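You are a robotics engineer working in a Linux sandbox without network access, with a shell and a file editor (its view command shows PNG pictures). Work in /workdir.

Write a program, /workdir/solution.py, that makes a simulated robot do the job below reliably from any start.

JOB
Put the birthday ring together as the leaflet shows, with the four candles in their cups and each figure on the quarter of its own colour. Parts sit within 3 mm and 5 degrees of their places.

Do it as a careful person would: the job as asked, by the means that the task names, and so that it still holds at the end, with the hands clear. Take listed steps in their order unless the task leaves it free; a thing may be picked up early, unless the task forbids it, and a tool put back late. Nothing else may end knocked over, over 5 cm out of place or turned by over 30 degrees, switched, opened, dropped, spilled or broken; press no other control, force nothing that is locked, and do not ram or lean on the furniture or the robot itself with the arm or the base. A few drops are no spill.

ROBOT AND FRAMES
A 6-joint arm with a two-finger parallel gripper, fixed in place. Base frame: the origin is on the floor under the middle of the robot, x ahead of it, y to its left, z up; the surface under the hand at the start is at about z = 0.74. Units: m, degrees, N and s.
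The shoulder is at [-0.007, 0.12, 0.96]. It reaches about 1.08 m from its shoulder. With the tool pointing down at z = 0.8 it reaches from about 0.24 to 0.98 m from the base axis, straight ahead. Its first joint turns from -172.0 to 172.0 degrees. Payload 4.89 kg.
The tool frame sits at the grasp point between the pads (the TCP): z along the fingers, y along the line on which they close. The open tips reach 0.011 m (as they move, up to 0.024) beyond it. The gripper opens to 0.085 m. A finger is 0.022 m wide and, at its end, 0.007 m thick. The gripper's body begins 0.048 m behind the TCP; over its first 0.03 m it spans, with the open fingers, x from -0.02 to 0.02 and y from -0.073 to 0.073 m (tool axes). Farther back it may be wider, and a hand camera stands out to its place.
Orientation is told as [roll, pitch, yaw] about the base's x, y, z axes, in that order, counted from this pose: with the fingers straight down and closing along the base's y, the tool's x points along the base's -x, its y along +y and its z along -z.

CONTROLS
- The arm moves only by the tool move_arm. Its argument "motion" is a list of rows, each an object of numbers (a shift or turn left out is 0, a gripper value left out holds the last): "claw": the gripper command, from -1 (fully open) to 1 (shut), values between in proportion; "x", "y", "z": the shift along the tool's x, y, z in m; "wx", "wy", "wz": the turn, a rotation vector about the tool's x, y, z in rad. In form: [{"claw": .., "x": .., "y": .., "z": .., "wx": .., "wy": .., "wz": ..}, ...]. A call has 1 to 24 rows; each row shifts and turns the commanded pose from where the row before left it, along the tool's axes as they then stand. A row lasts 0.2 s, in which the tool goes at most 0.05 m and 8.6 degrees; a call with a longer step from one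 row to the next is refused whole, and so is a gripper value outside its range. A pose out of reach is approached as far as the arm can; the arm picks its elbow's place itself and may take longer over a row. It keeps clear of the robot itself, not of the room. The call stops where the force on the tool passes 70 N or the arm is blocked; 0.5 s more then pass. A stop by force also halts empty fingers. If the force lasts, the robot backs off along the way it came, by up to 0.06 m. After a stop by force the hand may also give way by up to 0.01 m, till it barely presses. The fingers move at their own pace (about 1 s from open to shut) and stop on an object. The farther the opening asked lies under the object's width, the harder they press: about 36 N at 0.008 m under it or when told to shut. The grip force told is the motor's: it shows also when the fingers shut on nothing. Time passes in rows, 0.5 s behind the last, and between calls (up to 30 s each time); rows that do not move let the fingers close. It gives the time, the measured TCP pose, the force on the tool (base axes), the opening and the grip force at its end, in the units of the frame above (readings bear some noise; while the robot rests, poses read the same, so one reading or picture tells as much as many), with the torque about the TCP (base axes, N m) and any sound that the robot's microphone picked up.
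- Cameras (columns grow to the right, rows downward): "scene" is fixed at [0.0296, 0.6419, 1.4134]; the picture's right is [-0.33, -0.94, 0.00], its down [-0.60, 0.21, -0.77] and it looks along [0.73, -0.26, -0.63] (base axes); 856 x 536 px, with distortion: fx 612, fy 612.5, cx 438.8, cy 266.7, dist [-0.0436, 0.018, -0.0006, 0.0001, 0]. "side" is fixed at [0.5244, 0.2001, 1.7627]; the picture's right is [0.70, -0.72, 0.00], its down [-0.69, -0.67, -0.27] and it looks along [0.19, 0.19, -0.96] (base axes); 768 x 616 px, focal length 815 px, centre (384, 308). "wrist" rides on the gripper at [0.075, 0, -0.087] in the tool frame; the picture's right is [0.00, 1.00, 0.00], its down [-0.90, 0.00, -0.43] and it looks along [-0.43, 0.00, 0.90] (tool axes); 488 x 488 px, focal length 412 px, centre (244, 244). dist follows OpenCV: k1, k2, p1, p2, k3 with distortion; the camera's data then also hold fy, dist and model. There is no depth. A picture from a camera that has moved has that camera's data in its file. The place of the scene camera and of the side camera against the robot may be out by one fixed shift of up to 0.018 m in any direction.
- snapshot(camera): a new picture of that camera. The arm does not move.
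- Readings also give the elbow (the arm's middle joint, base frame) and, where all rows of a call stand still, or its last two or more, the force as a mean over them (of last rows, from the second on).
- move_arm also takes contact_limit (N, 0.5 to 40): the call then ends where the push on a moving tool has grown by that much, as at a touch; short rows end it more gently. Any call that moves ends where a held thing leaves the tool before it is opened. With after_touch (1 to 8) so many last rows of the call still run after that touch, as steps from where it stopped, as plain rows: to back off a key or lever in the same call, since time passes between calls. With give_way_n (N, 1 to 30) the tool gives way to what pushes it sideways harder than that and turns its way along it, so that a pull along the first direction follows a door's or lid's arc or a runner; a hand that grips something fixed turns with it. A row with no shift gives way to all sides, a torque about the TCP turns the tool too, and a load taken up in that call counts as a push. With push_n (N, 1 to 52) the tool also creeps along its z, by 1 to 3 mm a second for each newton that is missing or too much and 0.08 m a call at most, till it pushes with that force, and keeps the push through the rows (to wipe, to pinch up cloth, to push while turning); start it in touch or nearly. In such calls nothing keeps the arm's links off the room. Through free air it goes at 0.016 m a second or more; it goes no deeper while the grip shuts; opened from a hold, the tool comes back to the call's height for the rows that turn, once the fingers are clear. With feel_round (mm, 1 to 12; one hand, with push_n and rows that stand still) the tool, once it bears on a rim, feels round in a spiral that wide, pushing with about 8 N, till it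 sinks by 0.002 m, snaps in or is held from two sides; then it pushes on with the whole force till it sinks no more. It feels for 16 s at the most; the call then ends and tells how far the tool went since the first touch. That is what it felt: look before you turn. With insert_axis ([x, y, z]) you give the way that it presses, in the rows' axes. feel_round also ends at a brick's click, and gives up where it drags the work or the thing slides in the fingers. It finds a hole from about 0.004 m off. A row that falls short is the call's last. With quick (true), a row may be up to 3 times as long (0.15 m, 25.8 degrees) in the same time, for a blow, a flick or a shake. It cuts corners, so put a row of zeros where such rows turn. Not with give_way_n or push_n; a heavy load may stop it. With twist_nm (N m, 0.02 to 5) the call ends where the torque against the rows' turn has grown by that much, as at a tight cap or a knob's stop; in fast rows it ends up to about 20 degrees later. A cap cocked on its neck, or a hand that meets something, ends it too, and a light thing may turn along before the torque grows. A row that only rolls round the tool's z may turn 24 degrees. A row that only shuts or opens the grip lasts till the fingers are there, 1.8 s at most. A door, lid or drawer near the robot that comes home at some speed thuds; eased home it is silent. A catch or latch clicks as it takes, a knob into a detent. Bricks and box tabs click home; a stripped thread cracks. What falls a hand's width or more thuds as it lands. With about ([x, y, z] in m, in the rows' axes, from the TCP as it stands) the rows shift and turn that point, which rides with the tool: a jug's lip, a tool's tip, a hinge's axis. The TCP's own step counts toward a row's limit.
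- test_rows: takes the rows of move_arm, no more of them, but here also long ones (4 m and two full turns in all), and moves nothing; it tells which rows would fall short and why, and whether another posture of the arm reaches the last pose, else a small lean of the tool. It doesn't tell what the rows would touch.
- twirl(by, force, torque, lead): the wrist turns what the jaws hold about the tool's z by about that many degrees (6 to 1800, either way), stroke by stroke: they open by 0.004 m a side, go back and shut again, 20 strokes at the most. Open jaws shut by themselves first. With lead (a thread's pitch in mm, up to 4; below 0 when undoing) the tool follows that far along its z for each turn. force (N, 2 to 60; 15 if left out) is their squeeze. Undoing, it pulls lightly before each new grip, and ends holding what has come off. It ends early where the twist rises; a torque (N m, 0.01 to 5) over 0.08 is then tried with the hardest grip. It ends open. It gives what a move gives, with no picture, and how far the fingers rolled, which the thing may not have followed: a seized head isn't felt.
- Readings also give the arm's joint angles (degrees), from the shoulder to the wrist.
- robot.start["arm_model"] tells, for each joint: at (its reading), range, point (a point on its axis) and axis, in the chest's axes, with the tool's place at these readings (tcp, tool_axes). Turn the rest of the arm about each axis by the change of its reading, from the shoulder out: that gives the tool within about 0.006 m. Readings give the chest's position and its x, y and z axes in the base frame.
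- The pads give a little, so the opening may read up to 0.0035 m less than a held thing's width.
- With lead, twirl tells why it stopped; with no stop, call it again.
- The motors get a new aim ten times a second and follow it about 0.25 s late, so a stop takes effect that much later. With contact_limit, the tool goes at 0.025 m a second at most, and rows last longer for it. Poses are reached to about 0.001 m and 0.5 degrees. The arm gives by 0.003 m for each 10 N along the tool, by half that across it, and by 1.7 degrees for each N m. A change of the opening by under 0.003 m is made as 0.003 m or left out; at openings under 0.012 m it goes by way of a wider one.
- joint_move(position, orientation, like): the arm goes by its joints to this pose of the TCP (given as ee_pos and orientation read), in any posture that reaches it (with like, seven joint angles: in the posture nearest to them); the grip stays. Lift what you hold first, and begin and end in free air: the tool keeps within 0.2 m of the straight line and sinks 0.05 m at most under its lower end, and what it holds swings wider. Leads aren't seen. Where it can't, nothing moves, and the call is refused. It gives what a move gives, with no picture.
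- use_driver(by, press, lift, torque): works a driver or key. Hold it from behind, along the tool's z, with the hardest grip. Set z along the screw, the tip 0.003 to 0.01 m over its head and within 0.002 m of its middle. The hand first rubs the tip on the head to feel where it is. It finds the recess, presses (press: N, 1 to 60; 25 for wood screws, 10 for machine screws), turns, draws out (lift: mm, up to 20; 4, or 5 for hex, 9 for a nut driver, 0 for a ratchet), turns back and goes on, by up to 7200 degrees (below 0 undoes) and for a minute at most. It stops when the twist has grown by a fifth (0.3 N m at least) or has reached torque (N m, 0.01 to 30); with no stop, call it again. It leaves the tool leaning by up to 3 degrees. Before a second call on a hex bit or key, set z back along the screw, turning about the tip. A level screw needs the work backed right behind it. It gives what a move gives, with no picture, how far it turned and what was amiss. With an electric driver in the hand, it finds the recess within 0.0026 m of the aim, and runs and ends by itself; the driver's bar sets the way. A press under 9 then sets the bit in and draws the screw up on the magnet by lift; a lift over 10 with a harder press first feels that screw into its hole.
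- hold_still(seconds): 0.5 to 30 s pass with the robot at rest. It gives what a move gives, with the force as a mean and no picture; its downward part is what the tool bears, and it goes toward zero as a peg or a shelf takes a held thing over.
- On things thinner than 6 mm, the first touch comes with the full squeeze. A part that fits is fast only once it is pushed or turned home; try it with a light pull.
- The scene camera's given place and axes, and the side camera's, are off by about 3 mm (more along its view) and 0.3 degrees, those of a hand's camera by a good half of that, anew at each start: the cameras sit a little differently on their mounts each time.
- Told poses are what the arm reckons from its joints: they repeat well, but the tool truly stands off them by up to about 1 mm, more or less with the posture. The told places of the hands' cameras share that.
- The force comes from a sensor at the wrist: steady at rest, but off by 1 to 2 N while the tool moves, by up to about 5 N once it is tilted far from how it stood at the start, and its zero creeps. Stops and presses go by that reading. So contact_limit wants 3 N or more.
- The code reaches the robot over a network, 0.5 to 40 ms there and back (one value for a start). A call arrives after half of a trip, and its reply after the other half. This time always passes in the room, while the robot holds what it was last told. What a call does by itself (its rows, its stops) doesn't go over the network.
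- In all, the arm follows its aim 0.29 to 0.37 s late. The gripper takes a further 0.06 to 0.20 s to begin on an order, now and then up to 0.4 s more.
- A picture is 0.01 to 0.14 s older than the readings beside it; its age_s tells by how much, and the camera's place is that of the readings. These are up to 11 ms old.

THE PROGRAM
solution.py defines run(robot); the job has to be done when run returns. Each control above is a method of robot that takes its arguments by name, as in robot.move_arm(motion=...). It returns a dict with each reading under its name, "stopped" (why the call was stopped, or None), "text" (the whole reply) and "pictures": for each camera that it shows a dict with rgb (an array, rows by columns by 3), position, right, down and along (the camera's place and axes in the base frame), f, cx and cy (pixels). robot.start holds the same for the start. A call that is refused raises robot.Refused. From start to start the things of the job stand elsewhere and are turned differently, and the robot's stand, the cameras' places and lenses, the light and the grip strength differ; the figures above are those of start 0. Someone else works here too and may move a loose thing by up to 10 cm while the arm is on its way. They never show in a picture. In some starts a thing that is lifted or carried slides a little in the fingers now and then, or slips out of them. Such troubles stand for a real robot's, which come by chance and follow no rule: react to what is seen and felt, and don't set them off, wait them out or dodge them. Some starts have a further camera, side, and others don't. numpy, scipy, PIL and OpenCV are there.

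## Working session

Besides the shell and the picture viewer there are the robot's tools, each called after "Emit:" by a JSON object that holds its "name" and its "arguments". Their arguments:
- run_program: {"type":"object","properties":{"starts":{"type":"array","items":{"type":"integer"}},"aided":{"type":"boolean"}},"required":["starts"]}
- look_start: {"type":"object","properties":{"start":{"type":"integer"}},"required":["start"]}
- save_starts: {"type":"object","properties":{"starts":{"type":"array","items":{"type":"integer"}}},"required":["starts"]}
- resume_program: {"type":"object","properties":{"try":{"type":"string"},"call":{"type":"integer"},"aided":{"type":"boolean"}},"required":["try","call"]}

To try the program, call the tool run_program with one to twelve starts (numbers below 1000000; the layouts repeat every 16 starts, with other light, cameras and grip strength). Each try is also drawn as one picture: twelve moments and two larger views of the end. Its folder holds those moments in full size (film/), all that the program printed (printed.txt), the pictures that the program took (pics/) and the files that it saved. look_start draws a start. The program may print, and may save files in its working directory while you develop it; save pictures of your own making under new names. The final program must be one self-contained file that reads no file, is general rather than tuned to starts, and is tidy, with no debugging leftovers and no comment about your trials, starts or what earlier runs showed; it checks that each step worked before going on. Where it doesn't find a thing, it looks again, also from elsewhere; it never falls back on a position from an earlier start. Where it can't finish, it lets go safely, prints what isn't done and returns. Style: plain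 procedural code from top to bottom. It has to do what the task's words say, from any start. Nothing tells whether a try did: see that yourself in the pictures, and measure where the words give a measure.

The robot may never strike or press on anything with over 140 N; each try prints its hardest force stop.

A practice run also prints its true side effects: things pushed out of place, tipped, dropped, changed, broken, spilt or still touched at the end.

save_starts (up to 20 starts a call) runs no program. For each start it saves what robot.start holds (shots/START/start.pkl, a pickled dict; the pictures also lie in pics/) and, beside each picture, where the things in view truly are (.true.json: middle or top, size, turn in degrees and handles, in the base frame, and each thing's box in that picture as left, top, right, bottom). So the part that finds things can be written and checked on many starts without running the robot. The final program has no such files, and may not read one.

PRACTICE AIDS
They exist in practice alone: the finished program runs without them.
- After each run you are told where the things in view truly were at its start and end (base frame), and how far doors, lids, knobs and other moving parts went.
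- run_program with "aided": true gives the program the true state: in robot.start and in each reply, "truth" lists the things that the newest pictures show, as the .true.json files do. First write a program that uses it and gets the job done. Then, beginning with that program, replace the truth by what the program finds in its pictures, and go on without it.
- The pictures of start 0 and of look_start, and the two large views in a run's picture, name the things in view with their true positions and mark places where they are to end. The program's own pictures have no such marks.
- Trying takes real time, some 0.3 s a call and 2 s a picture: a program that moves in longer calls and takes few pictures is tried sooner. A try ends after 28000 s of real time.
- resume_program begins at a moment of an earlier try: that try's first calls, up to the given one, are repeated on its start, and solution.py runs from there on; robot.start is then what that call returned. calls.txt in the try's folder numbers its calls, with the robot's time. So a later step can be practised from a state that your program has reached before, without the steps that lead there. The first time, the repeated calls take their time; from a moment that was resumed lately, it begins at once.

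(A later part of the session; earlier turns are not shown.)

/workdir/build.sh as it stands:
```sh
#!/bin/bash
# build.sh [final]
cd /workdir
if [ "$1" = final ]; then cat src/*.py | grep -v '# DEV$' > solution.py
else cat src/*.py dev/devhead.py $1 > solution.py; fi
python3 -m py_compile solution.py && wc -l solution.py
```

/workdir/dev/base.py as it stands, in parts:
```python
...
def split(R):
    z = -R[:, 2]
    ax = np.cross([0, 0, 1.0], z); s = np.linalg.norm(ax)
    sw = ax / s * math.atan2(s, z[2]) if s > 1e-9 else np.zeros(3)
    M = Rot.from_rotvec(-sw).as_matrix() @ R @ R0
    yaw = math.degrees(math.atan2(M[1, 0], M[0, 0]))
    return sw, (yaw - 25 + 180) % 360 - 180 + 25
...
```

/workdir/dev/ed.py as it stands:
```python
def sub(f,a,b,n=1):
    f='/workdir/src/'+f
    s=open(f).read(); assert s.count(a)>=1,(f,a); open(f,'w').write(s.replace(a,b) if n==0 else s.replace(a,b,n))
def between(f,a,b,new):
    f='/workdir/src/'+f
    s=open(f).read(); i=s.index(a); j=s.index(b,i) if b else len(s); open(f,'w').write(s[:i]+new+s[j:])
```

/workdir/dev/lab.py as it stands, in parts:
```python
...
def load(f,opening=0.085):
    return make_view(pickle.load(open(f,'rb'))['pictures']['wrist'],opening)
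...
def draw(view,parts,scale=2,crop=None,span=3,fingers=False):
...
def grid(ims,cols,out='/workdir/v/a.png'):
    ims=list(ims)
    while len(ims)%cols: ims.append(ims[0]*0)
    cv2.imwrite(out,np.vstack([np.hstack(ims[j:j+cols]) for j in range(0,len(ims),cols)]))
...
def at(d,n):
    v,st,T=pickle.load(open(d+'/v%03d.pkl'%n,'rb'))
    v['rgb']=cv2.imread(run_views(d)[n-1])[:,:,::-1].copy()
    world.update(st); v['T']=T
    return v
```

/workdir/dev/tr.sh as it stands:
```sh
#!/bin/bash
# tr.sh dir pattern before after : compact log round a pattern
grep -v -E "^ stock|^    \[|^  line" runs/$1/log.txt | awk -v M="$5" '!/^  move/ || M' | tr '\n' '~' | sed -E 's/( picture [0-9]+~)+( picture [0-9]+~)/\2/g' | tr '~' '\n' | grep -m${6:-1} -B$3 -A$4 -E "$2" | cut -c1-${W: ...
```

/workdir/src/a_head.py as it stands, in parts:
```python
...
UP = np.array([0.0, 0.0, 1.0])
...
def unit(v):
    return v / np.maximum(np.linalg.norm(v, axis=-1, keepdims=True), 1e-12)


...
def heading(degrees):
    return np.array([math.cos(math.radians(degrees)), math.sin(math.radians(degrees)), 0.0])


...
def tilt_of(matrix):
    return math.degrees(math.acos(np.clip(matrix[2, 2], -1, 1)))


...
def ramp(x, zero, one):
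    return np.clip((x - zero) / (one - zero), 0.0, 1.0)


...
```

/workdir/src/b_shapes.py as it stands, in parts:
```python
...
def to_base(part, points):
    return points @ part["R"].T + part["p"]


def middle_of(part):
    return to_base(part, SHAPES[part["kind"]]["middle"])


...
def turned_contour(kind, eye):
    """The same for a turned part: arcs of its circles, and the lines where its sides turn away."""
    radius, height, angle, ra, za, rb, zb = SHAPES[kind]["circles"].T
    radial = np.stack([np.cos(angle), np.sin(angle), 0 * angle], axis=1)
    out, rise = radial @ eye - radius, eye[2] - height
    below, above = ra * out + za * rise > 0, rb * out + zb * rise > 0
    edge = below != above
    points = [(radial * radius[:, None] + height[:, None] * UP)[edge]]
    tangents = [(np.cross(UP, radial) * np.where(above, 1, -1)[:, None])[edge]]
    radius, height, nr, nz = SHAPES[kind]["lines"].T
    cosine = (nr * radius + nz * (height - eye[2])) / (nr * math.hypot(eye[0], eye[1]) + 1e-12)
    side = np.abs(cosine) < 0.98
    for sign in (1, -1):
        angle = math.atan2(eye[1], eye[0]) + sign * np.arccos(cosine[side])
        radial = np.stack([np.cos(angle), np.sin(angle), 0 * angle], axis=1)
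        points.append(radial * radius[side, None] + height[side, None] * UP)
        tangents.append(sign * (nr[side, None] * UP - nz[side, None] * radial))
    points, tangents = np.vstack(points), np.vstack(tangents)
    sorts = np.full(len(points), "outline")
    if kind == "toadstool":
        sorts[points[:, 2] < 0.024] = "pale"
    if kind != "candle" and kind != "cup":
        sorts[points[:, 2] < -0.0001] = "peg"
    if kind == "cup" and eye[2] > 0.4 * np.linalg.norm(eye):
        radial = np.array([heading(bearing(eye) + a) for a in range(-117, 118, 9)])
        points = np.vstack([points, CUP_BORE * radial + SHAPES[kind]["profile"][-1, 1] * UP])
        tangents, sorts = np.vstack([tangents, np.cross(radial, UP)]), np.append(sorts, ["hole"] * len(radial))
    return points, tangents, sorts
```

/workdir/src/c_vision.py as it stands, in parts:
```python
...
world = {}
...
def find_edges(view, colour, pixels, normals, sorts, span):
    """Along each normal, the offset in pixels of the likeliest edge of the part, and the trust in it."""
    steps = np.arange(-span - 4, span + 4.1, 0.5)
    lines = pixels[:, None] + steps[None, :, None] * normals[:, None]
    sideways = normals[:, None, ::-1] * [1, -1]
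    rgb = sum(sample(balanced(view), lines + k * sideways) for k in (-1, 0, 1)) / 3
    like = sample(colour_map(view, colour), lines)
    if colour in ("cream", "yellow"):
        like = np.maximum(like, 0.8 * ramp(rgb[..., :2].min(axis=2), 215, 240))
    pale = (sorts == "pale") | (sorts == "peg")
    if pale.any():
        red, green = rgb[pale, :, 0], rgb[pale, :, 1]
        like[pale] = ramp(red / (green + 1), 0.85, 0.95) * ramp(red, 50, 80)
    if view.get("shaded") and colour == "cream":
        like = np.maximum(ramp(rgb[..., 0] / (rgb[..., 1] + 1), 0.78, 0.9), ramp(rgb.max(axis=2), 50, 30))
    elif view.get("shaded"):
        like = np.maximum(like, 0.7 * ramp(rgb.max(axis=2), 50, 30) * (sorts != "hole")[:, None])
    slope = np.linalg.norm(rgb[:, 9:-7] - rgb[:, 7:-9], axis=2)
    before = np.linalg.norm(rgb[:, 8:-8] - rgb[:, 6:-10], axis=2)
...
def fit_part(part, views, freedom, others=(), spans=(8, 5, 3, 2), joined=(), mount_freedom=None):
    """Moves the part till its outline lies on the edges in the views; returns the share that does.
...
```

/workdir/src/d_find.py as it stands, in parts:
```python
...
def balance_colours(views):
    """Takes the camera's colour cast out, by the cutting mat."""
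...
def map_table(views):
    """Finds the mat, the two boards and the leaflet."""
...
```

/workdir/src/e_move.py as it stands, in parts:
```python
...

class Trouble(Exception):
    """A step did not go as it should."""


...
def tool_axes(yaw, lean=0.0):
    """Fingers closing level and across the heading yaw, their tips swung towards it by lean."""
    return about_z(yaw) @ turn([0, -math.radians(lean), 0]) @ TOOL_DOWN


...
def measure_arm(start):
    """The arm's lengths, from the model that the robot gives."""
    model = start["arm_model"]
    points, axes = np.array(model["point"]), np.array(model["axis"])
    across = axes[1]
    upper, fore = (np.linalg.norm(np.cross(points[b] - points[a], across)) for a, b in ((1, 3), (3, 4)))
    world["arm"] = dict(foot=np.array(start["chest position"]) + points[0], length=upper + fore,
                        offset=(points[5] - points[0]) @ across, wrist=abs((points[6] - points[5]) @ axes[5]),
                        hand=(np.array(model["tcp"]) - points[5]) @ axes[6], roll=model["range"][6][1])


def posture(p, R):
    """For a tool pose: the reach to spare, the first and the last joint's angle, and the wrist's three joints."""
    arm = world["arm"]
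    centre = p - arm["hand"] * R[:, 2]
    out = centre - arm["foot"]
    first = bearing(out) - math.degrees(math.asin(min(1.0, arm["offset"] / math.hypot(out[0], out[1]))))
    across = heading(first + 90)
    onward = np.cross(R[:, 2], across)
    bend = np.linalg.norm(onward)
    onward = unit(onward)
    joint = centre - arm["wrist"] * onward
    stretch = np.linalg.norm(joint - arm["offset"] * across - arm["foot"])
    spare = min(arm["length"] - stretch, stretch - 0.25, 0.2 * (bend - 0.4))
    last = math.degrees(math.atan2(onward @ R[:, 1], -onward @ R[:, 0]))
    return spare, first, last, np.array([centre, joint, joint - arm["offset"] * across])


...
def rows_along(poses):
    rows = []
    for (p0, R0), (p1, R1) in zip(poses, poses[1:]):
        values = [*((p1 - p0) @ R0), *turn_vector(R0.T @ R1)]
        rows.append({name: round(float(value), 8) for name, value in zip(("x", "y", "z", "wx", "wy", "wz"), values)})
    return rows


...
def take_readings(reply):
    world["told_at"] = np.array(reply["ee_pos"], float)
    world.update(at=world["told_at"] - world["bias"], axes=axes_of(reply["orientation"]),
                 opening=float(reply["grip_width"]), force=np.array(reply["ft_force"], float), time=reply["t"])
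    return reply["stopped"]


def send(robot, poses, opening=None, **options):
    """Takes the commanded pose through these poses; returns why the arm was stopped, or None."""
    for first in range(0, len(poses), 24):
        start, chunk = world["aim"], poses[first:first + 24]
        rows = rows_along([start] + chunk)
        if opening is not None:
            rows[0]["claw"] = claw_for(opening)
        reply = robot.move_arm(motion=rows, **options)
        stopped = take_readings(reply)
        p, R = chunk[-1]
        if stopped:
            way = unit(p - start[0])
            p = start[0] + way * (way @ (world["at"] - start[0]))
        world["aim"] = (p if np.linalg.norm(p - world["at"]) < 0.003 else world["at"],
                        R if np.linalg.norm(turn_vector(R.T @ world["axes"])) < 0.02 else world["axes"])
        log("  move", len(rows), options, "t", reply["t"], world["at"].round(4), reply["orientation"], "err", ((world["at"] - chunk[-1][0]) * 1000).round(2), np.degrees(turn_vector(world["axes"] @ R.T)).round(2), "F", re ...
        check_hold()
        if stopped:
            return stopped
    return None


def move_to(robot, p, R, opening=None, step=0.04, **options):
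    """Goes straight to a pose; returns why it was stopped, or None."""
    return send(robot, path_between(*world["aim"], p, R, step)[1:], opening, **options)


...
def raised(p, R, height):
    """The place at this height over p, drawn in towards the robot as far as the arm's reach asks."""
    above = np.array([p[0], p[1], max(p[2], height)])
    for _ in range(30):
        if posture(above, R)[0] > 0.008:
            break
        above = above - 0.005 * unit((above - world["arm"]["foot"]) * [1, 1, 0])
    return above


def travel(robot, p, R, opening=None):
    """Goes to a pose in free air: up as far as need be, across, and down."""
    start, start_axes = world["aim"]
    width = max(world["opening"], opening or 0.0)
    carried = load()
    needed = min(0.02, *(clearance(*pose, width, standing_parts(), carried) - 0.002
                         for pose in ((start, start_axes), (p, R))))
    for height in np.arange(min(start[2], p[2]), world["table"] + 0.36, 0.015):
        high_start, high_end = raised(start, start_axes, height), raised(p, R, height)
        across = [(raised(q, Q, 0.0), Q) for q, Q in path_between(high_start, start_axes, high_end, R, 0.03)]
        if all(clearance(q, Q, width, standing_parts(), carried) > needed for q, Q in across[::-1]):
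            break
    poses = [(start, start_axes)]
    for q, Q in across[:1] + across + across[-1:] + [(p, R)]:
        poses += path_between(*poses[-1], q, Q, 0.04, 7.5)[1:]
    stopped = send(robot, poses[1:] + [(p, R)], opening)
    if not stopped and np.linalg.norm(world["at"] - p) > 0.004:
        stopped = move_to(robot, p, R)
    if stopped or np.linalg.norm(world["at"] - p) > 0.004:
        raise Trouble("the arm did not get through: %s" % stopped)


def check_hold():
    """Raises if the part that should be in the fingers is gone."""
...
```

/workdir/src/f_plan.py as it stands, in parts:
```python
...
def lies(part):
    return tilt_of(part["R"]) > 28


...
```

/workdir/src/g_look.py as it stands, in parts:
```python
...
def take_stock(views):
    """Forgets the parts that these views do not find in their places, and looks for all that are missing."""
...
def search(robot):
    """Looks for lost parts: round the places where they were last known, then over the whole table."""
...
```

```bash
cd /workdir && grep -E "STEP|examined|TROUBLE|stock cup|gripped|in hand" runs/015_start25/log.txt | cut -c1-170 | awk '/quarter/{next} {print}' | head -50; tail -22 runs/015_start25/log.txt | head -12 | cut -c1-250
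```

```text
 stock cup p [0.5338 0.4444 0.759 ] tilt 0.0 yaw 174.88 True None 0.79 TRUE err [ 1.8  1.4 -0. ] tilt 0 yaw -45.0
 stock cup p [0.579  0.4899 0.759 ] tilt 0.0 yaw 85.86 True None 1.00 TRUE err [ 2.   1.9 -0. ] tilt 0 yaw -45.0
 stock cup p [0.6244 0.5355 0.759 ] tilt 0.0 yaw -53.63 True None 0.97 TRUE err [ 2.4  2.5 -0. ] tilt 0 yaw -45.0
 stock cup p [0.7138 0.6255 0.7533] tilt 51.6 yaw 40.51 None None 0.48 TRUE err [ 5.2  5.9 -0.4] tilt 66 yaw -39.0
  gripped [ -0.01 -25.98  25.64] 0.0515
  gripped [ -0.11 -25.52  24.23] 0.0512
  gripped [ 5.33 27.02 29.19] 0.0515
  gripped [ -0.42 -25.55  23.62] 0.0512
  examined cup p [0.7084 0.6197 0.753 ] tilt 63.8 yaw 41.37 0.51 TRUE err [-0.4  0.  -0.4] tilt 66 yaw -39.0
STEP ('cup', 'red') cup p [0.7084 0.6197 0.753 ] tilt 63.8 yaw 41.37 cost 2.11 (0, 5, 0) False seat [0.6842 0.2693 0.762 ] time 279.0 14
  gripped [27.54  0.67 29.07] 0.0169
 stock cup p [0.5319 0.4423 0.759 ] tilt 0.0 yaw -173.45 True None 0.79 TRUE err [-0.1 -0.7 -0. ] tilt 0 yaw -45.0
 stock cup p [0.5771 0.4876 0.759 ] tilt 0.0 yaw 111.47 True None 1.00 TRUE err [ 0.1 -0.4 -0. ] tilt 0 yaw -45.0
 stock cup p [0.6221 0.5332 0.759 ] tilt 0.0 yaw 114.05 True None 0.97 TRUE err [ 0.1  0.2 -0. ] tilt 0 yaw -45.0
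 stock cup p [0.3177 0.4367 0.753 ] tilt 65.1 yaw 52.54 None None 0.43 TRUE err [ 0.1 -0.1 -0.5] tilt 66 yaw -29.0
 stock cup p [0.5314 0.442  0.759 ] tilt 0.0 yaw -156.92 True None 0.79 TRUE err [-0.6 -1.  -0. ] tilt 0 yaw -45.0
 stock cup p [0.5767 0.4873 0.759 ] tilt 0.0 yaw 116.63 True None 1.00 TRUE err [-0.3 -0.7 -0. ] tilt 0 yaw -45.0
 stock cup p [0.6219 0.5328 0.759 ] tilt 0.0 yaw 110.43 True None 0.97 TRUE err [-0.1 -0.2 -0. ] tilt 0 yaw -45.0
 stock cup p [0.5316 0.4421 0.759 ] tilt 0.0 yaw -152.44 True None 0.79 TRUE err [-0.4 -0.9 -0. ] tilt 0 yaw -45.0
 stock cup p [0.5769 0.4875 0.759 ] tilt 0.0 yaw 106.22 True None 1.00 TRUE err [-0.1 -0.5 -0. ] tilt 0 yaw -45.0
 stock cup p [0.6222 0.5331 0.759 ] tilt 0.0 yaw 87.58 True None 0.97 TRUE err [ 0.2  0.1 -0. ] tilt 0 yaw -45.0
STEP ('cup', 'red') cup p [0.6222 0.5331 0.759 ] tilt 0.0 yaw 87.58 cost 0.01 (45, 0, 0) True seat [0.6846 0.2689 0.762 ] time 463.4 22
  gripped [ 0.05 -0.12 41.07] 0.0172
  in hand cup kept 0.80 seen 74 [-0.17  0.16 41.05] [0.01 0.04 0.  ] TRUE err [ 0.2 -0.5  0.3] tilt 0 yaw -77.0 | free 0.81 [-0.78  0.17 41.77] [ 0.09 -0.42  0.  ] apart 
STEP ('cup', 'yellow') cup p [0.5769 0.4875 0.759 ] tilt 0.0 yaw 106.22 cost 0.01 (45, 0, 0) True seat [0.5766 0.337  0.762 ] time 497.3 23
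  gripped [-0.51 -0.18 42.07] 0.0172
  in hand cup kept 0.87 seen 75 [-0.74  0.17 42.05] [ 0.    0.02 -0.  ] TRUE err [-0.8 -0.7  0.1] tilt 0 yaw -167.0 | free 0.97 [-1.95  0.18 43.37] [ 0.06 -1.34  0.  ] ap
STEP ('cup', 'green') cup p [0.5316 0.4421 0.759 ] tilt 0.0 yaw -152.44 cost 0.01 (45, 0, 0) True seat [0.5083 0.2298 0.762 ] time 528.7 24
  gripped [-1.06  0.28 41.96] 0.0172
  in hand cup kept 0.86 seen 71 [-1.27  0.25 41.95] [ 0.02  0.04 -0.  ] TRUE err [-0.4 -0.5 -1. ] tilt 1 yaw -78.0 | free 0.86 [-2.05  0.27 42.86] [ 0.09 -0.36  0.  ] apa
 stock cup p [0.5086 0.2299 0.762 ] tilt 0.0 yaw -117.04 True ('cup', 'green') 0.79 TRUE err [-0.4 -0.1 -0.1] tilt 0 yaw -78.0
 stock cup p [0.5772 0.3372 0.762 ] tilt 0.0 yaw -143.46 True ('cup', 'yellow') 1.00 TRUE err [ 0.2 -0.8 -0.1] tilt 0 yaw -167.0
 stock cup p [0.6841 0.2688 0.762 ] tilt 0.0 yaw -130.71 True ('cup', 'red') 0.97 TRUE err [-0.9 -0.2 -0. ] tilt 0 yaw -77.0
TROUBLE row 1 steps farther than a row can; nothing moved 644.7
TROUBLE row 1 steps farther than a row can; nothing moved 646.9
TROUBLE row 1 steps farther than a row can; nothing moved 649.1
TROUBLE row 1 steps farther than a row can; nothing moved 651.2
TROUBLE row 1 steps farther than a row can; nothing moved 653.4
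TROUBLE row 1 steps farther than a row can; nothing moved 655.6
TROUBLE row 1 steps farther than a row can; nothing moved 657.8
TROUBLE row 1 steps farther than a row can; nothing moved 660.0
TROUBLE row 1 steps farther than a row can; nothing moved 662.2
TROUBLE row 1 steps farther than a row can; nothing moved 664.3
TROUBLE row 1 steps farther than a row can; nothing moved 666.5
  move 6 {} t 652.1 [0.1977 0.4    1.0544] [0.2, -10.0, 48.1] err [  7.37   8.55 -64.01] [0. 0. 0.] F [0.1, 0.6, -0.5] [-0.11, 0.05, -0.04] w 0.0848 0.0 out of reach, approached as far as the arm can: row 1 (row 1: the arm would meet the robot's body
  move 24 {} t 653.4 [0.1977 0.4    1.0544] [0.2, -10.0, 48.1] err [-210.58  563.88   44.37] [  2.62 -10.32  69.8 ] F [0.0, 0.7, -0.6] [-0.12, 0.03, -0.04] w 0.0848 0.0 out of reach, approached as far as the arm can: row 3 (row 3: the arm would meet 
TROUBLE row 1 steps farther than a row can; nothing moved 653.4
  move 6 {} t 654.3 [0.1977 0.4    1.0544] [0.2, -10.0, 48.1] err [  7.37   8.55 -64.01] [0. 0. 0.] F [-0.3, 0.8, -0.5] [-0.14, -0.02, -0.06] w 0.0848 0.0 out of reach, approached as far as the arm can: row 1 (row 1: the arm would meet the robot's bo
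  move 24 {} t 655.6 [0.1977 0.4    1.0544] [0.2, -10.0, 48.1] err [-210.58  563.88   44.37] [  2.62 -10.32  69.8 ] F [-0.2, 0.7, -0.7] [-0.13, -0.01, -0.04] w 0.0848 0.1 out of reach, approached as far as the arm can: row 3 (row 3: the arm would mee
TROUBLE row 1 steps farther than a row can; nothing moved 655.6
  move 6 {} t 656.5 [0.1977 0.4    1.0544] [0.2, -10.0, 48.1] err [  7.37   8.55 -64.01] [0. 0. 0.] F [-0.5, 0.6, -0.6] [-0.11, -0.05, -0.04] w 0.0848 0.0 out of reach, approached as far as the arm can: row 1 (row 1: the arm would meet the robot's bo
  move 24 {} t 657.8 [0.1977 0.4    1.0544] [0.2, -10.0, 48.1] err [-210.58  563.88   44.37] [  2.62 -10.32  69.8 ] F [-0.2, 0.7, -0.7] [-0.13, -0.01, -0.04] w 0.0848 0.2 out of reach, approached as far as the arm can: row 3 (row 3: the arm would mee
TROUBLE row 1 steps farther than a row can; nothing moved 657.8
  move 6 {} t 658.7 [0.1977 0.4    1.0544] [0.2, -10.0, 48.1] err [  7.37   8.55 -64.01] [0. 0. 0.] F [0.0, 0.3, -1.1] [-0.06, 0.02, -0.03] w 0.0848 0.0 out of reach, approached as far as the arm can: row 1 (row 1: the arm would meet the robot's body
  move 24 {} t 660.0 [0.1977 0.4    1.0544] [0.2, -10.0, 48.1] err [-210.58  563.88   44.37] [  2.62 -10.32  69.8 ] F [-0.2, 0.4, -0.6] [-0.07, -0.01, -0.04] w 0.0848 0.1 out of reach, approached as far as the arm can: row 3 (row 3: the arm would mee
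TROUBLE row 1 steps farther than a row can; nothing moved 660.0
```

```bash
cd /workdir && grep -n -m3 -B3 "out of reach" runs/015_start25/log.txt | cut -c1-420; grep -l "out of reach" runs/01[45]*/log.txt; grep -h "out of reach" runs/01[45]*/log.txt | grep -v "0.1977" | cut -c1-400 | head; python3 - <<'E'
import pickle,numpy as np
s=pickle.load(open('/workdir/shots/0/start.pkl','rb'))
m=s['arm_model']
for k,v in m.items(): print(k,np.round(v,3).tolist() if k!='names' else v)
E
```

```text
666- stock green quarter p [0.5962 0.2497 0.74  ] tilt 0.0 yaw 125.34 None ('quarter', 'green') 0.99 TRUE err [-0.4 -0.8 -0. ] tilt 0 yaw 125.0
667-TROUBLE there was no part in sight for the cup on the blue quarter 637.9
668-  move 6 {} t 641.6 [0.0947 0.6752 1.073 ] [0.1, -14.7, 82.0] err [ 1.17 -1.58  0.18] [-0.28  0.14 -0.1 ] F [-0.4, 0.9, -1.3] [-0.12, -0.03, -0.06] w 0.0848 0.0 
669:  move 24 {} t 644.7 [0.1974 0.3997 1.0526] [0.3, -10.0, 48.1] err [-126.95  339.4    25.82] [ 3.06 -5.33 42.24] F [-0.6, 0.6, 0.1] [-0.12, -0.05, -0.04] w 0.0848 0.0 out of reach, approached as far as the arm can: row 12 (row 12: the arm would meet the robot's body; short by 0.005 m and 1.0 degrees)
670-TROUBLE row 1 steps farther than a row can; nothing moved 644.7
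671:  move 6 {} t 645.6 [0.1976 0.4    1.0544] [0.2, -10.0, 48.1] err [  7.48   8.93 -62.21] [-0.07 -0.07 -0.02] F [-0.5, 0.5, -0.5] [-0.09, -0.05, -0.04] w 0.0848 0.0 out of reach, approached as far as the arm can: row 1 (row 1: the arm would meet the robot's body; short by 0.011 m and 0.0 degrees)
672:  move 24 {} t 646.9 [0.1977 0.4    1.0544] [0.2, -10.0, 48.1] err [-210.58  563.88   44.37] [  2.62 -10.32  69.8 ] F [-0.3, 0.6, -0.8] [-0.1, -0.04, -0.04] w 0.0848 0.1 out of reach, approached as far as the arm can: row 3 (row 3: the arm would meet the robot's body; short by 0.029 m and 3.0 degrees)
runs/015_start25/log.txt
  move 24 {} t 644.7 [0.1974 0.3997 1.0526] [0.3, -10.0, 48.1] err [-126.95  339.4    25.82] [ 3.06 -5.33 42.24] F [-0.6, 0.6, 0.1] [-0.12, -0.05, -0.04] w 0.0848 0.0 out of reach, approached as far as the arm can: row 12 (row 12: the arm would meet the robot's body; short by 0.005 m and 1.0 degrees)
  move 6 {} t 645.6 [0.1976 0.4    1.0544] [0.2, -10.0, 48.1] err [  7.48   8.93 -62.21] [-0.07 -0.07 -0.02] F [-0.5, 0.5, -0.5] [-0.09, -0.05, -0.04] w 0.0848 0.0 out of reach, approached as far as the arm can: row 1 (row 1: the arm would meet the robot's body; short by 0.011 m and 0.0 degrees)
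at [29.19, -11.15, 0.0, 108.78, 97.77, 89.94, 29.32]
range [[-170.0, 170.0], [-95.0, 112.0], [0.0, 0.0], [2.0, 164.0], [-66.0, 273.0], [-170.0, 170.0], [-175.0, 175.0]]
point [[0.06, 0.0, 0.0], [-0.007, 0.12, 0.0], [-0.007, 0.12, 0.0], [-0.015, -0.034, 0.417], [0.324, 0.156, 0.365], [0.262, 0.266, 0.365], [0.35, 0.315, 0.265]]
axis [[0.0, 0.0, 1.0], [-0.488, 0.873, 0.0], [0.0, 0.0, 0.0], [-0.488, 0.873, 0.0], [0.488, -0.873, 0.0], [-0.873, -0.488, -0.002], [0.002, 0.002, -1.0]]Traceback (most recent call last):
  File "<stdin>", line 4, in <module>
    return _wrapfunc(a, 'round', decimals=decimals, out=out)
    return _wrapit(obj, method, *args, **kwds)
    result = getattr(arr, method)(*args, **kwds)
numpy._core._exceptions._UFuncOutputCastingError: Cannot cast ufunc 'multiply' output from dtype('float64') to dtype('bool') with casting rule 'same_kind'
```

View /workdir/runs/015_start25/film.png

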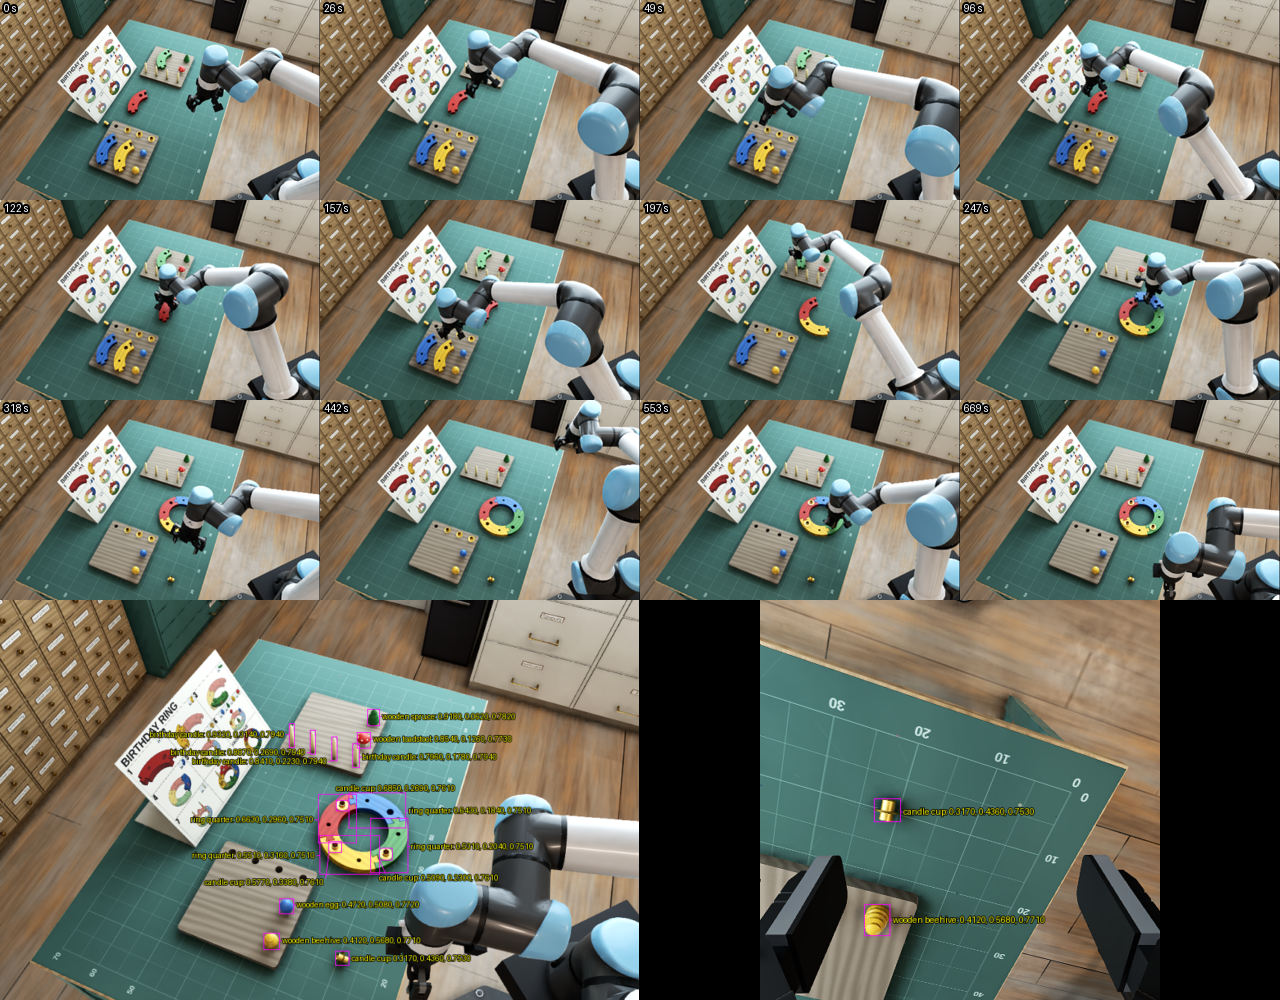

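```bash
cd /workdir && grep -n -E "picture|examined|stock cup p .0.[37][01]|refit cup p .0.[37][01]" runs/015_start25/log.txt | grep -B1 -E "cup" | grep -v "^--" | cut -c1-150 | head -20;  grep -E "picture|examined" runs/014_start9/log.txt | grep -B1 examined | cut -c1-100; dev/tr.sh 015_start10 TROUBLE 4 1 1 2 | cut -c1-250;  grep -E "STEP|stock (red|blue)|examined|SLID" runs/015_start10/log.txt | head -16 | cut -c1-200
```

```text
36: picture 18
59: stock cup p [0.7138 0.6255 0.7533] tilt 51.6 yaw 40.51 None None 0.48 TRUE err [ 5.2  5.9 -0.4] tilt 66 yaw -39.0
74: picture 25
90:  refit cup p [0.7117 0.6225 0.7531] tilt 51.1 yaw 42.33 share 0.47 seen 468 moved [-2.13 -2.99 -0.14] TRUE err [ 3.   3.  -0.5] tilt 66 yaw -39.0
136: picture 37
152:  refit cup p [0.7115 0.6227 0.7531] tilt 51.2 yaw 42.15 share 0.46 seen 469 moved [-2.28 -2.78 -0.17] TRUE err [ 2.9  3.2 -0.5] tilt 66 yaw -39.0
267: picture 55
268:  examined cup p [0.7084 0.6197 0.753 ] tilt 63.8 yaw 41.37 0.51 TRUE err [-0.4  0.  -0.4] tilt 66 yaw -39.0
271: picture 56
272:  refit cup p [0.7081 0.6196 0.7532] tilt 63.6 yaw 41.53 share 0.70 seen 158 moved [-0.26 -0.04  0.18] TRUE err [-0.6 -0.  -0.3] tilt 66 yaw -39.0
275: picture 57
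276:  refit cup p [0.708  0.6196 0.7533] tilt 63.5 yaw 41.52 share 0.63 seen 299 moved [-0.07 -0.03  0.13] TRUE err [-0.7 -0.  -0.1] tilt 66 yaw -39.0
292: picture 61
316: stock cup p [0.3177 0.4367 0.753 ] tilt 65.1 yaw 52.54 None None 0.43 TRUE err [ 0.1 -0.1 -0.5] tilt 66 yaw -29.0
352: picture 79
367:  refit cup p [0.3181 0.437  0.753 ] tilt 65.0 yaw 52.30 share 0.37 seen 312 moved [0.37 0.32 0.02] TRUE err [ 0.5  0.3 -0.5] tilt 66 yaw -29.0
368:  refit cup p [0.3183 0.437  0.7528] tilt 65.6 yaw 50.96 share 0.37 seen 313 moved [ 0.55  0.36 -0.11] TRUE err [ 0.7  0.3 -0.6] tilt 66 yaw -29.0
 picture 141
  examined cup p [0.7093 0.6201 0.7528] tilt 65.9 yaw 41.15 0.51 TRUE err [ 0.5  0.4 -0.7] tilt 66 y
--
 picture 150
  examined cup p [0.2477 0.5168 0.7524] tilt 66.9 yaw 64.31 0.48 TRUE err [ 0.3 -0.  -1. ] tilt 66 y
  refit red quarter p [0.5719 0.4936 0.74  ] tilt 0.0 yaw -62.29 share 0.84 seen 489 moved [ 0.07 -0.08 -0.  ] TRUE err [ 0.1 -1.  -0. ] tilt 0 yaw -62.0
  move 1 {} t 103.5 [0.6512 0.5348 0.7654] [-0.2, 0.1, -62.4] err [ 0.18 -0.52  0.53] [-0.    0.22 -0.17] F [0.2, 0.3, 0.2] [-0.04, -0.03, 0.02] w 0.0512 35.6 mean force: [-0.04, 0.0, 0.4]
  gripped [  0.51 -25.79  25.45] 0.0512
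  move 9 {'contact_limit': 25} t 105.9 [0.6509 0.5345 0.7993] [-0.2, 0.1, -62.4] err [-0.12 -0.82  0.43] [-0.    0.22 -0.17] F [-0.4, -0.2, -0.4] [0.02, -0.05, -0.01] w 0.0424 0.0 stopped in row 9: the held thi
TROUBLE the red quarter slipped out of the fingers 105.9
  move 6 {} t 107.8 [0.6507 0.5346 0.8642] [-0.2, 0.1, -62.4] err [-0.32 -0.72 -0.1 ] [-0.    0.22 -0.17] F [0.0, -0.1, 0.1] [0.02, -0.01, -0.02] w 0.0424 0.1 
--
  move 1 {} t 267.7 [0.4304 0.7341 0.7845] [0.0, -0.3, 135.1] err [ 0.03 -0.94  0.61] [0.21 0.21 0.1 ] F [-0.4, -1.0, 0.6] [0.16, -0.06, 0.01] w 0.0655 0.0 
  move 1 {} t 269.2 [0.4306 0.7349 0.7845] [0.0, -0.3, 135.1] err [ 0.23 -0.14  0.61] [0.21 0.21 0.1 ] F [0.7, -0.5, 0.4] [0.11, 0.07, 0.01] w 0.0517 34.5 mean force: [0.48, -0.79, 0.54]
  gripped [ 0.33 25.18 25.48] 0.0517
  move 9 {'contact_limit': 25} t 271.3 [0.4306 0.7343 0.8159] [0.0, -0.3, 135.1] err [ 0.23 -0.74 -1.99] [0.21 0.21 0.1 ] F [-0.7, -0.6, 0.1] [0.09, -0.1, -0.02] w 0.0403 0.2 stopped in row 9: the held thing le
TROUBLE the blue quarter slipped out of the fingers 271.3
  move 6 {} t 273.2 [0.4306 0.7344 0.8807] [0.0, -0.3, 135.1] err [ 0.23 -0.64 -0.2 ] [0.21 0.21 0.1 ] F [-0.1, -0.4, -0.4] [0.07, -0.01, -0.01] w 0.0403 0.0 
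 stock red quarter p [0.5743 0.4942 0.74  ] tilt 0.0 yaw -62.06 None None 0.93 TRUE err [ 2.4 -0.1 -0. ] tilt 0 yaw -62.0
 stock blue quarter p [0.3692 0.6729 0.759 ] tilt 0.0 yaw -45.25 None None 0.94 TRUE err [2.4 0.6 0. ] tilt 0 yaw -45.0
STEP ('quarter', 'red') red quarter p [0.5719 0.4935 0.74  ] tilt 0.0 yaw -62.21 cost 0.00 (0, 0, 90) True seat [0.5419 0.4235 0.74  ] time 86.3 8
 stock blue quarter p [0.3684 0.671  0.759 ] tilt 0.0 yaw -44.91 None None 0.94 TRUE err [ 1.2 -1.  -0. ] tilt 0 yaw -45.0
 stock red quarter p [0.572  0.4903 0.74  ] tilt 0.0 yaw -61.56 None None 0.99 TRUE err [-0.2 -0.4 -0. ] tilt 0 yaw -62.0
STEP ('quarter', 'red') red quarter p [0.572  0.4903 0.74  ] tilt 0.0 yaw -61.56 cost 0.00 (0, 0, 90) True seat [0.542  0.4203 0.74  ] time 127.9 10
STEP ('quarter', 'yellow') yellow quarter p [0.3039 0.6074 0.759 ] tilt 0.0 yaw -45.15 cost 0.00 (0, 0, 90) True seat [0.5419 0.4208 0.74  ] time 182.7 12
STEP ('quarter', 'green') green quarter p [0.7716 0.217  0.759 ] tilt 0.0 yaw -42.90 cost 0.00 (0, 0, 90) True seat [0.5418 0.4199 0.74  ] time 223.8 12
  in hand green quarter kept 0.37 seen 137 [ -0.41 -25.68  23.07] [ 0.   -0.    0.32] TRUE err [ 0.1 -0.1  2.8] tilt 0 yaw 98.0 | free 0.96 [ -0.06 -25.63  25.99] [0.11 0.16 0.14] apart 6.5 SLID
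STEP ('quarter', 'blue') blue quarter p [0.3676 0.671  0.759 ] tilt 0.0 yaw -45.18 cost 0.00 (180, 0, 90) True seat [0.5415 0.4199 0.74  ] time 258.8 13
 stock red quarter p [0.542  0.4208 0.74  ] tilt 0.0 yaw -82.15 False ('quarter', 'red') 0.99 TRUE err [-0.3 -1.2  0. ] tilt 0 yaw -82.0
 stock blue quarter p [0.3823 0.6525 0.759 ] tilt 0.0 yaw -30.91 None None 0.97 TRUE err [ 0.7 -0.5 -0. ] tilt 0 yaw -31.0
STEP ('quarter', 'blue') blue quarter p [0.3823 0.6525 0.759 ] tilt 0.0 yaw -30.91 cost 0.00 (180, 0, 90) True seat [0.5415 0.4199 0.74  ] time 292.5 14
STEP ('cup', 'red') cup p [0.5261 0.6485 0.759 ] tilt 0.0 yaw 44.79 cost 0.01 (45, 0, 0) True seat [0.6291 0.3978 0.762 ] time 330.1 15
STEP ('cup', 'yellow') cup p [0.4808 0.6032 0.759 ] tilt 0.0 yaw 80.82 cost 0.01 (45, 0, 0) True seat [0.5647 0.5078 0.762 ] time 368.5 16
STEP ('cup', 'green') cup p [0.4354 0.5579 0.759 ] tilt 0.0 yaw 56.21 cost 0.01 (45, 0, 0) True seat [0.4554 0.4425 0.762 ] time 406.2 17
```

```bash
cd /workdir && cat > dev/t22.py <<'E'
exec(open('/workdir/dev/lab.py').read())
ims=[]
def go(d,ns,nn):
    at(d,nn); cup=[p for p in world['parts'] if p['kind']=='cup' and lies(p)][0]
    vs=[at(d,n) for n in ns]
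    s=fit_part(cup,vs,[5,5,4,8,8,8],[],(8,5,3,2,2)); print(s,cup['p'],tilt_of(cup['R']))
    for v in vs:
        k=np.linalg.norm(v['told_at']-cup['p'])/0.2*3
        ims.append(cv2.resize(draw(v,[cup],scale=k,crop=150/k),(300,300)))
go('runs/015_start25',[54,55,56,57],57)
go('runs/015_start25',[58,59,60,61],62)
go('runs/014_start9',[148,149,150,151],151)
grid(ims,4)
E
python3 dev/t22.py
```

```text
0.5352112676056338 [0.7084 0.6198 0.7531] 65.2959641003916
0.4318555008210181 [0.3177 0.4366 0.753 ] 65.27998254543894
0.5335463258785943 [0.2479 0.5171 0.7525] 65.91102904440754
```

View /workdir/v/a.png

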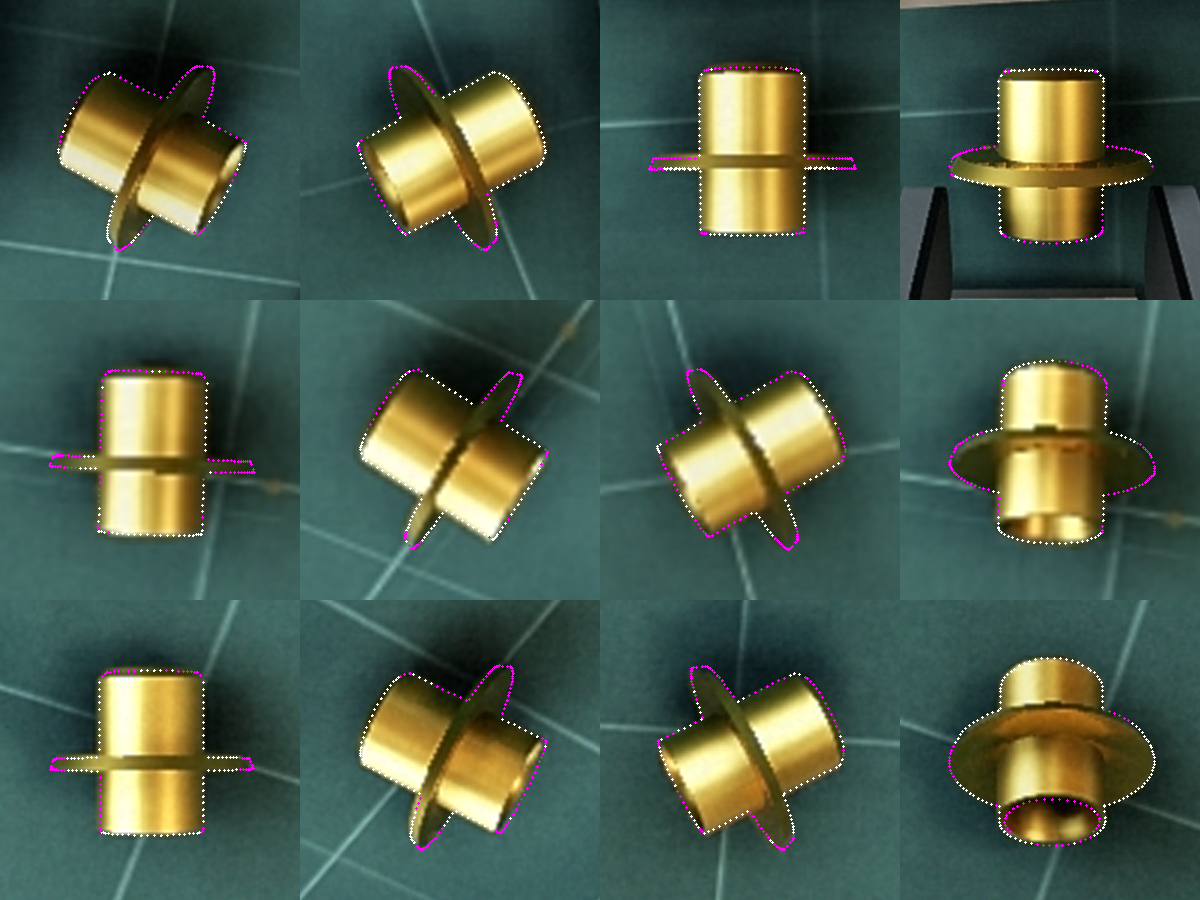

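```bash
cd /workdir && cat > dev/x_probe.py <<'E'

def upper_lean(p, R):
    arm = world["arm"]; j = posture(p, R)[3][2] - arm["foot"]
    first = posture(p, R)[1]
    out, up = j @ heading(first), j[2]; d = math.hypot(out, up)
    a, b = world["ub"]
    return math.degrees(math.atan2(out, up) - math.acos(np.clip((a*a + d*d - b*b) / (2*a*d), -1, 1)))
def run(robot):
    world.update(mount=np.zeros(6), table=0.74, bias=np.zeros(3), offsets=[], boards=[], leaflet=None, parts=[], held=None)
    measure_arm(robot.start); take_readings(robot.start)
    model = robot.start["arm_model"]; points, axes = np.array(model["point"]), np.array(model["axis"])
    world["ub"] = [np.linalg.norm(np.cross(points[b] - points[a], axes[1])) for a, b in ((1, 3), (3, 4))]
    print(world["ub"], upper_lean(world["at"], world["axes"]), robot.start["joint angles"])
    for z, lean in ((0.78, 0), (0.9, 0), (1.01, 0), (1.1, 0), (0.8, 40), (0.9, 40)):
        out = []
        for b in (-30, -10, 10, 30, 50, 70, 90):
            poses = [(world["at"], world["axes"])] + [(r * heading(b) + z * UP, tool_axes(b, lean)) for r in np.arange(0.6, 0.19, -0.02)]
            r = robot.test_rows(motion=rows_along(poses))
            import re
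            m = re.search(r"row (\d+)", r["text"])
            if m:
                k = int(m.group(1)); out.append("%d: r%.2f q1 %.0f q2 %.0f %s" % (b, np.hypot(*poses[k][0][:2]), posture(*poses[k])[1], upper_lean(*poses[k]), "B" if "body" in r["text"][:200] else r["text"][:0]))
            else:
                out.append("%d ok" % b)
        print(z, lean, " | ".join(out))
    print(r["text"][:500])
E
./build.sh dev/x_probe.py
```

```text
1952 solution.py
```

Emit:
{"name": "run_program", "arguments": {"starts": [25], "aided": true}}

```text
start 25: the program ran to its end; ended at 1 s after 42 calls; force stops 0; side effects: none; picture: runs/016_start25/film.png
truly, at the start (base frame, m): ring quarter middle [0.772, 0.427, 0.751], turned -56.0 degrees; candle cup middle [0.532, 0.443, 0.758], turned -45.0 degrees; birthday candle middle [0.796, 0.178, 0.794], turned -45.0 degrees; wooden toadstool middle [0.854, 0.126, 0.773], turned -45.0 degrees; ring quarter middle [0.502, 0.594, 0.77], turned -45.0 degrees; candle cup middle [0.577, 0.488, 0.758], turned -45.0 degrees; birthday candle middle [0.841, 0.223, 0.794], turned -45.0 degrees; wooden beehive middle [0.412, 0.568, 0.771], turned -45.0 degrees; ring quarter middle [0.982, 0.183, 0.77], turned -45.0 degrees; candle cup middle [0.622, 0.533, 0.758], turned -45.0 degrees; birthday candle middle [0.887, 0.269, 0.794], turned -45.0 degrees; wooden spruce middle [0.918, 0.062, 0.782], turned -45.0 degrees; ring quarter middle [0.566, 0.658, 0.77], turned -45.0 degrees; candle cup middle [0.708, 0.619, 0.753], turned -39.0 degrees; birthday candle middle [0.932, 0.314, 0.794], turned -45.0 degrees; wooden egg middle [0.472, 0.508, 0.772], turned -45.0 degrees
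truly, at the end (base frame, m): ring quarter middle [0.772, 0.427, 0.751], turned -56.0 degrees; candle cup middle [0.532, 0.443, 0.758], turned -45.0 degrees; birthday candle middle [0.796, 0.178, 0.794], turned -45.0 degrees; wooden toadstool middle [0.854, 0.126, 0.773], turned -45.0 degrees; ring quarter middle [0.502, 0.594, 0.77], turned -45.0 degrees; candle cup middle [0.577, 0.488, 0.758], turned -45.0 degrees; birthday candle middle [0.841, 0.223, 0.794], turned -45.0 degrees; wooden beehive middle [0.412, 0.568, 0.771], turned -45.0 degrees; ring quarter middle [0.982, 0.183, 0.77], turned -45.0 degrees; candle cup middle [0.622, 0.533, 0.758], turned -45.0 degrees; birthday candle middle [0.887, 0.269, 0.794], turned -45.0 degrees; wooden spruce middle [0.918, 0.062, 0.782], turned -45.0 degrees; ring quarter middle [0.566, 0.658, 0.77], turned -45.0 degrees; candle cup middle [0.708, 0.619, 0.753], turned -39.0 degrees; birthday candle middle [0.932, 0.314, 0.794], turned -45.0 degrees; wooden egg middle [0.472, 0.508, 0.772], turned -45.0 degrees
[np.float64(0.42494825644819345), np.float64(0.39200099341484124)] -4.922557515842023 [14.8, -4.9, 0.0, 109.2, 104.3, 90.0, 14.8]
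0.78 0 -30: r0.30 q1 -69 q2 -6 B | -10: r0.32 q1 -43 q2 -3 B | 10: r0.32 q1 -19 q2 -3 B | 30: r0.30 q1 4 q2 -6 B | 50: r0.30 q1 30 q2 -3 B | 70: r0.28 q1 52 q2 -3 B | 90: r0.26 q1 73 q2 -3 B
0.9 0 -30: r0.24 q1 -84 q2 -56 B | -10: r0.24 q1 -61 q2 -60 B | 10: r0.24 q1 -34 q2 -60 B | 30: r0.24 q1 -6 q2 -56 B | 50: r0.28 q1 28 q2 -36 B | 70: r0.34 q1 56 q2 -17 B | 90: r0.32 q1 76 q2 -17 B
1.01 0 -30: r0.22 q1 -92 q2 -62 B | -10: r0.22 q1 -70 q2 -65 B | 10: r0.22 q1 -43 q2 -65 B | 30: r0.22 q1 -12 q2 -62 B | 50: r0.38 q1 35 q2 -22 B | 70: r0.38 q1 57 q2 -19 B | 90: r0.38 q1 79 q2 -16 B
1.1 0 -30 ok | -10 ok | 10 ok | 30 ok | 50: r0.38 q1 35 q2 -24 B | 70: r0.40 q1 58 q2 -18 B | 90: r0.40 q1 79 q2 -15 B
0.8 40 -30: r0.46 q1 -69 q2 36 B | -10: r0.46 q1 -46 q2 38 B | 10: r0.46 q1 -21 q2 38 B | 30: r0.46 q1 5 q2 37 B | 50: r0.44 q1 28 q2 38 B | 70: r0.42 q1 51 q2 39 B | 90: r0.40 q1 72 q2 38 B
0.9 40 -30: r0.44 q1 -72 q2 -11 B | -10: r0.46 q1 -46 q2 -6 B | 10: r0.46 q1 -21 q2 -5 B | 30: r0.44 q1 2 q2 -7 B | 50: r0.44 q1 28 q2 -3 B | 70: r0.42 q1 51 q2 -3 B | 90: r0.40 q1 72 q2 -2 B
would fall short: row 11, 12, 13, 14, 15, 16, 17, 18, 19, 20, 21 (row 11: the arm would meet the robot's body; short by 0.004 m and 0.0 degrees; no clear posture reaches the last pose from here)
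```

```bash
cd /workdir && python3 - <<'E'
exec(open('/workdir/dev/ed.py').read())
sub('e_move.py','''length=upper + fore,
''','''upper=upper, fore=fore,
''')
sub('e_move.py','''    stretch = np.linalg.norm(joint - arm["offset"] * across - arm["foot"])
    spare = min(arm["length"] - stretch, stretch - 0.25, 0.2 * (bend - 0.4))
''','''    span = joint - arm["offset"] * across - arm["foot"]
    stretch = np.linalg.norm(span)
    folded = (arm["upper"] ** 2 + stretch ** 2 - arm["fore"] ** 2) / (2 * arm["upper"] * stretch)
    leaning = math.atan2(span @ heading(first), span[2]) - math.acos(np.clip(folded, -1, 1))
    spare = min(arm["upper"] + arm["fore"] - stretch, 0.2 * (bend - 0.4), math.hypot(out[0], out[1]) - NEAREST_WRIST,
                arm["upper"] * (leaning + math.radians(MOST_LEANING_BACK)))
''')
sub('e_move.py','''class Trouble(Exception):''','''# The wrist (m) and the upper arm (degrees) keep this clear of the robot's own stand.
NEAREST_WRIST, MOST_LEANING_BACK = 0.28, 14


class Trouble(Exception):''')
sub('e_move.py','''    """The place at this height over p, drawn in towards the robot as far as the arm's reach asks."""''','''    """The place at this height over p, drawn in or out as far as the arm's reach asks."""''')
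sub('e_move.py','''    for _ in range(30):
        if posture(above, R)[0] > 0.008:
            break
        above = above - 0.005 * unit((above - world["arm"]["foot"]) * [1, 1, 0])
''','''    for _ in range(60):
        if posture(above, R)[0] > 0.008:
            break
        out = (above - world["arm"]["foot"]) * [1, 1, 0]
        above = above + math.copysign(0.005, 0.62 - np.linalg.norm(out)) * unit(out)
''')
sub('e_move.py','''        check_hold()
        if stopped:
            return stopped
''','''        check_hold()
        if stopped or np.linalg.norm(p - world["at"]) > 0.008:
            return stopped or "out of reach"
''')
sub('e_move.py','''    if not stopped and np.linalg.norm(world["at"] - p) > 0.004:
        stopped = move_to(robot, p, R)
''','''    if 0.004 < np.linalg.norm(world["at"] - p) < 0.02:
        stopped = move_to(robot, p, R)
''')
sub('c_vision.py','''    pale = (sorts == "pale") | (sorts == "peg")
''','''    brass = (sorts == "brass")[:, None]
    if brass.any():
        red, green, blue = np.moveaxis(rgb, 2, 0)
        like = np.maximum(like, brass * ramp(blue / (green + 1), 0.8, 0.66) * ramp(red / (green + 1), 0.62, 0.74))
    pale = (sorts == "pale") | (sorts == "peg")
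''')
sub('b_shapes.py','''    sorts = np.full(len(points), "outline")
''','''    sorts = np.full(len(points), "brass" if kind == "cup" else "outline", "U7")
''')
E
sed -i 's/    world.update(st); v\[.T.\]=T/    world.update(st); v["T"]=T\n    if "arm" in world: world["arm"].update(upper=0.42495,fore=0.392)/' dev/lab.py; python3 dev/t22.py
cat > dev/t23.py <<'E'
# replay first survey: t23.py dirs
exec(open('/workdir/dev/lab.py').read())
def log(*a): pass
def pose_text(p): return ''
def truth_error(p): return ''
def compare(T):
    res=[]
    for t in T:
        k=t['name'].split()[-1]
        c=lambda p: to_base(p,np.array([0,0.0805,0.011])) if k=='quarter' else middle_of(p)
        m=[p for p in world['parts'] if p['kind']==k and np.linalg.norm(c(p)-t['centre'])<0.009]
        if not m: res.append('MISS %s %s t%d'%(k,t['centre'],t['tilt']))
        else:
            m[0]['ok']=1
            if m[0].get('share',1)<0.72 or abs(tilt_of(m[0]['R'])-t['tilt'])>8: res.append('%s %.2f t%d/%d'%(k,m[0].get('share',1),tilt_of(m[0]['R']),t['tilt']))
    res+=['FALSE %s %s %.2f t%d'%(p['kind'],p['p'].round(3),p.get('share',1),tilt_of(p['R'])) for p in world['parts'] if not p.get('ok')]
    return res
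def truth_of(vs):
    T=[]
    for v in vs:
        for t in v['T']:
            if not any(t['name']==u['name'] and math.dist(t['centre'],u['centre'])<0.01 for u in T): T.append(t)
    return T
if __name__=='__main__':
  for d in sys.argv[1:]:
    vs=[at(d,n) for n in range(1,19)]
    balance_colours(vs); map_table(vs); t0=time.time(); take_stock(vs)
    print(d,compare(truth_of(vs)),'%.0fs'%(time.time()-t0),flush=True)
E
(python3 dev/t23.py runs/014_* runs/013_start{5,6,13} > /tmp/a.txt &  python3 dev/t23.py runs/015_* > /tmp/b.txt; wait; cat /tmp/a.txt /tmp/b.txt)
```

```text
0.8469217970049917 [0.7083 0.6197 0.7529] 66.18861667874471
0.7786885245901639 [0.3178 0.4369 0.7527] 65.3598025265533
0.7607655502392344 [0.2478 0.517  0.7523] 66.27746747996353
runs/014_start0 [] 4s
runs/014_start11 [] 5s
runs/014_start3 [] 3s
runs/014_start4 [] 3s
runs/014_start9 ['cup 0.51 t113/66'] 5s
runs/013_start5 [] 3s
runs/013_start6 [] 4s
runs/013_start13 [] 3s
runs/015_start1 [] 3s
runs/015_start10 [] 3s
runs/015_start100 ['toadstool 0.71 t85/74'] 3s
runs/015_start12 ['MISS candle [0.967, 0.279, 0.794] t0', 'FALSE candle [0.972 0.28  0.767] 0.73 t0'] 4s
runs/015_start14 [] 4s
runs/015_start15 [] 3s
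runs/015_start2 [] 4s
runs/015_start25 [] 4s
runs/015_start7 [] 4s
runs/015_start8 [] 3s
```

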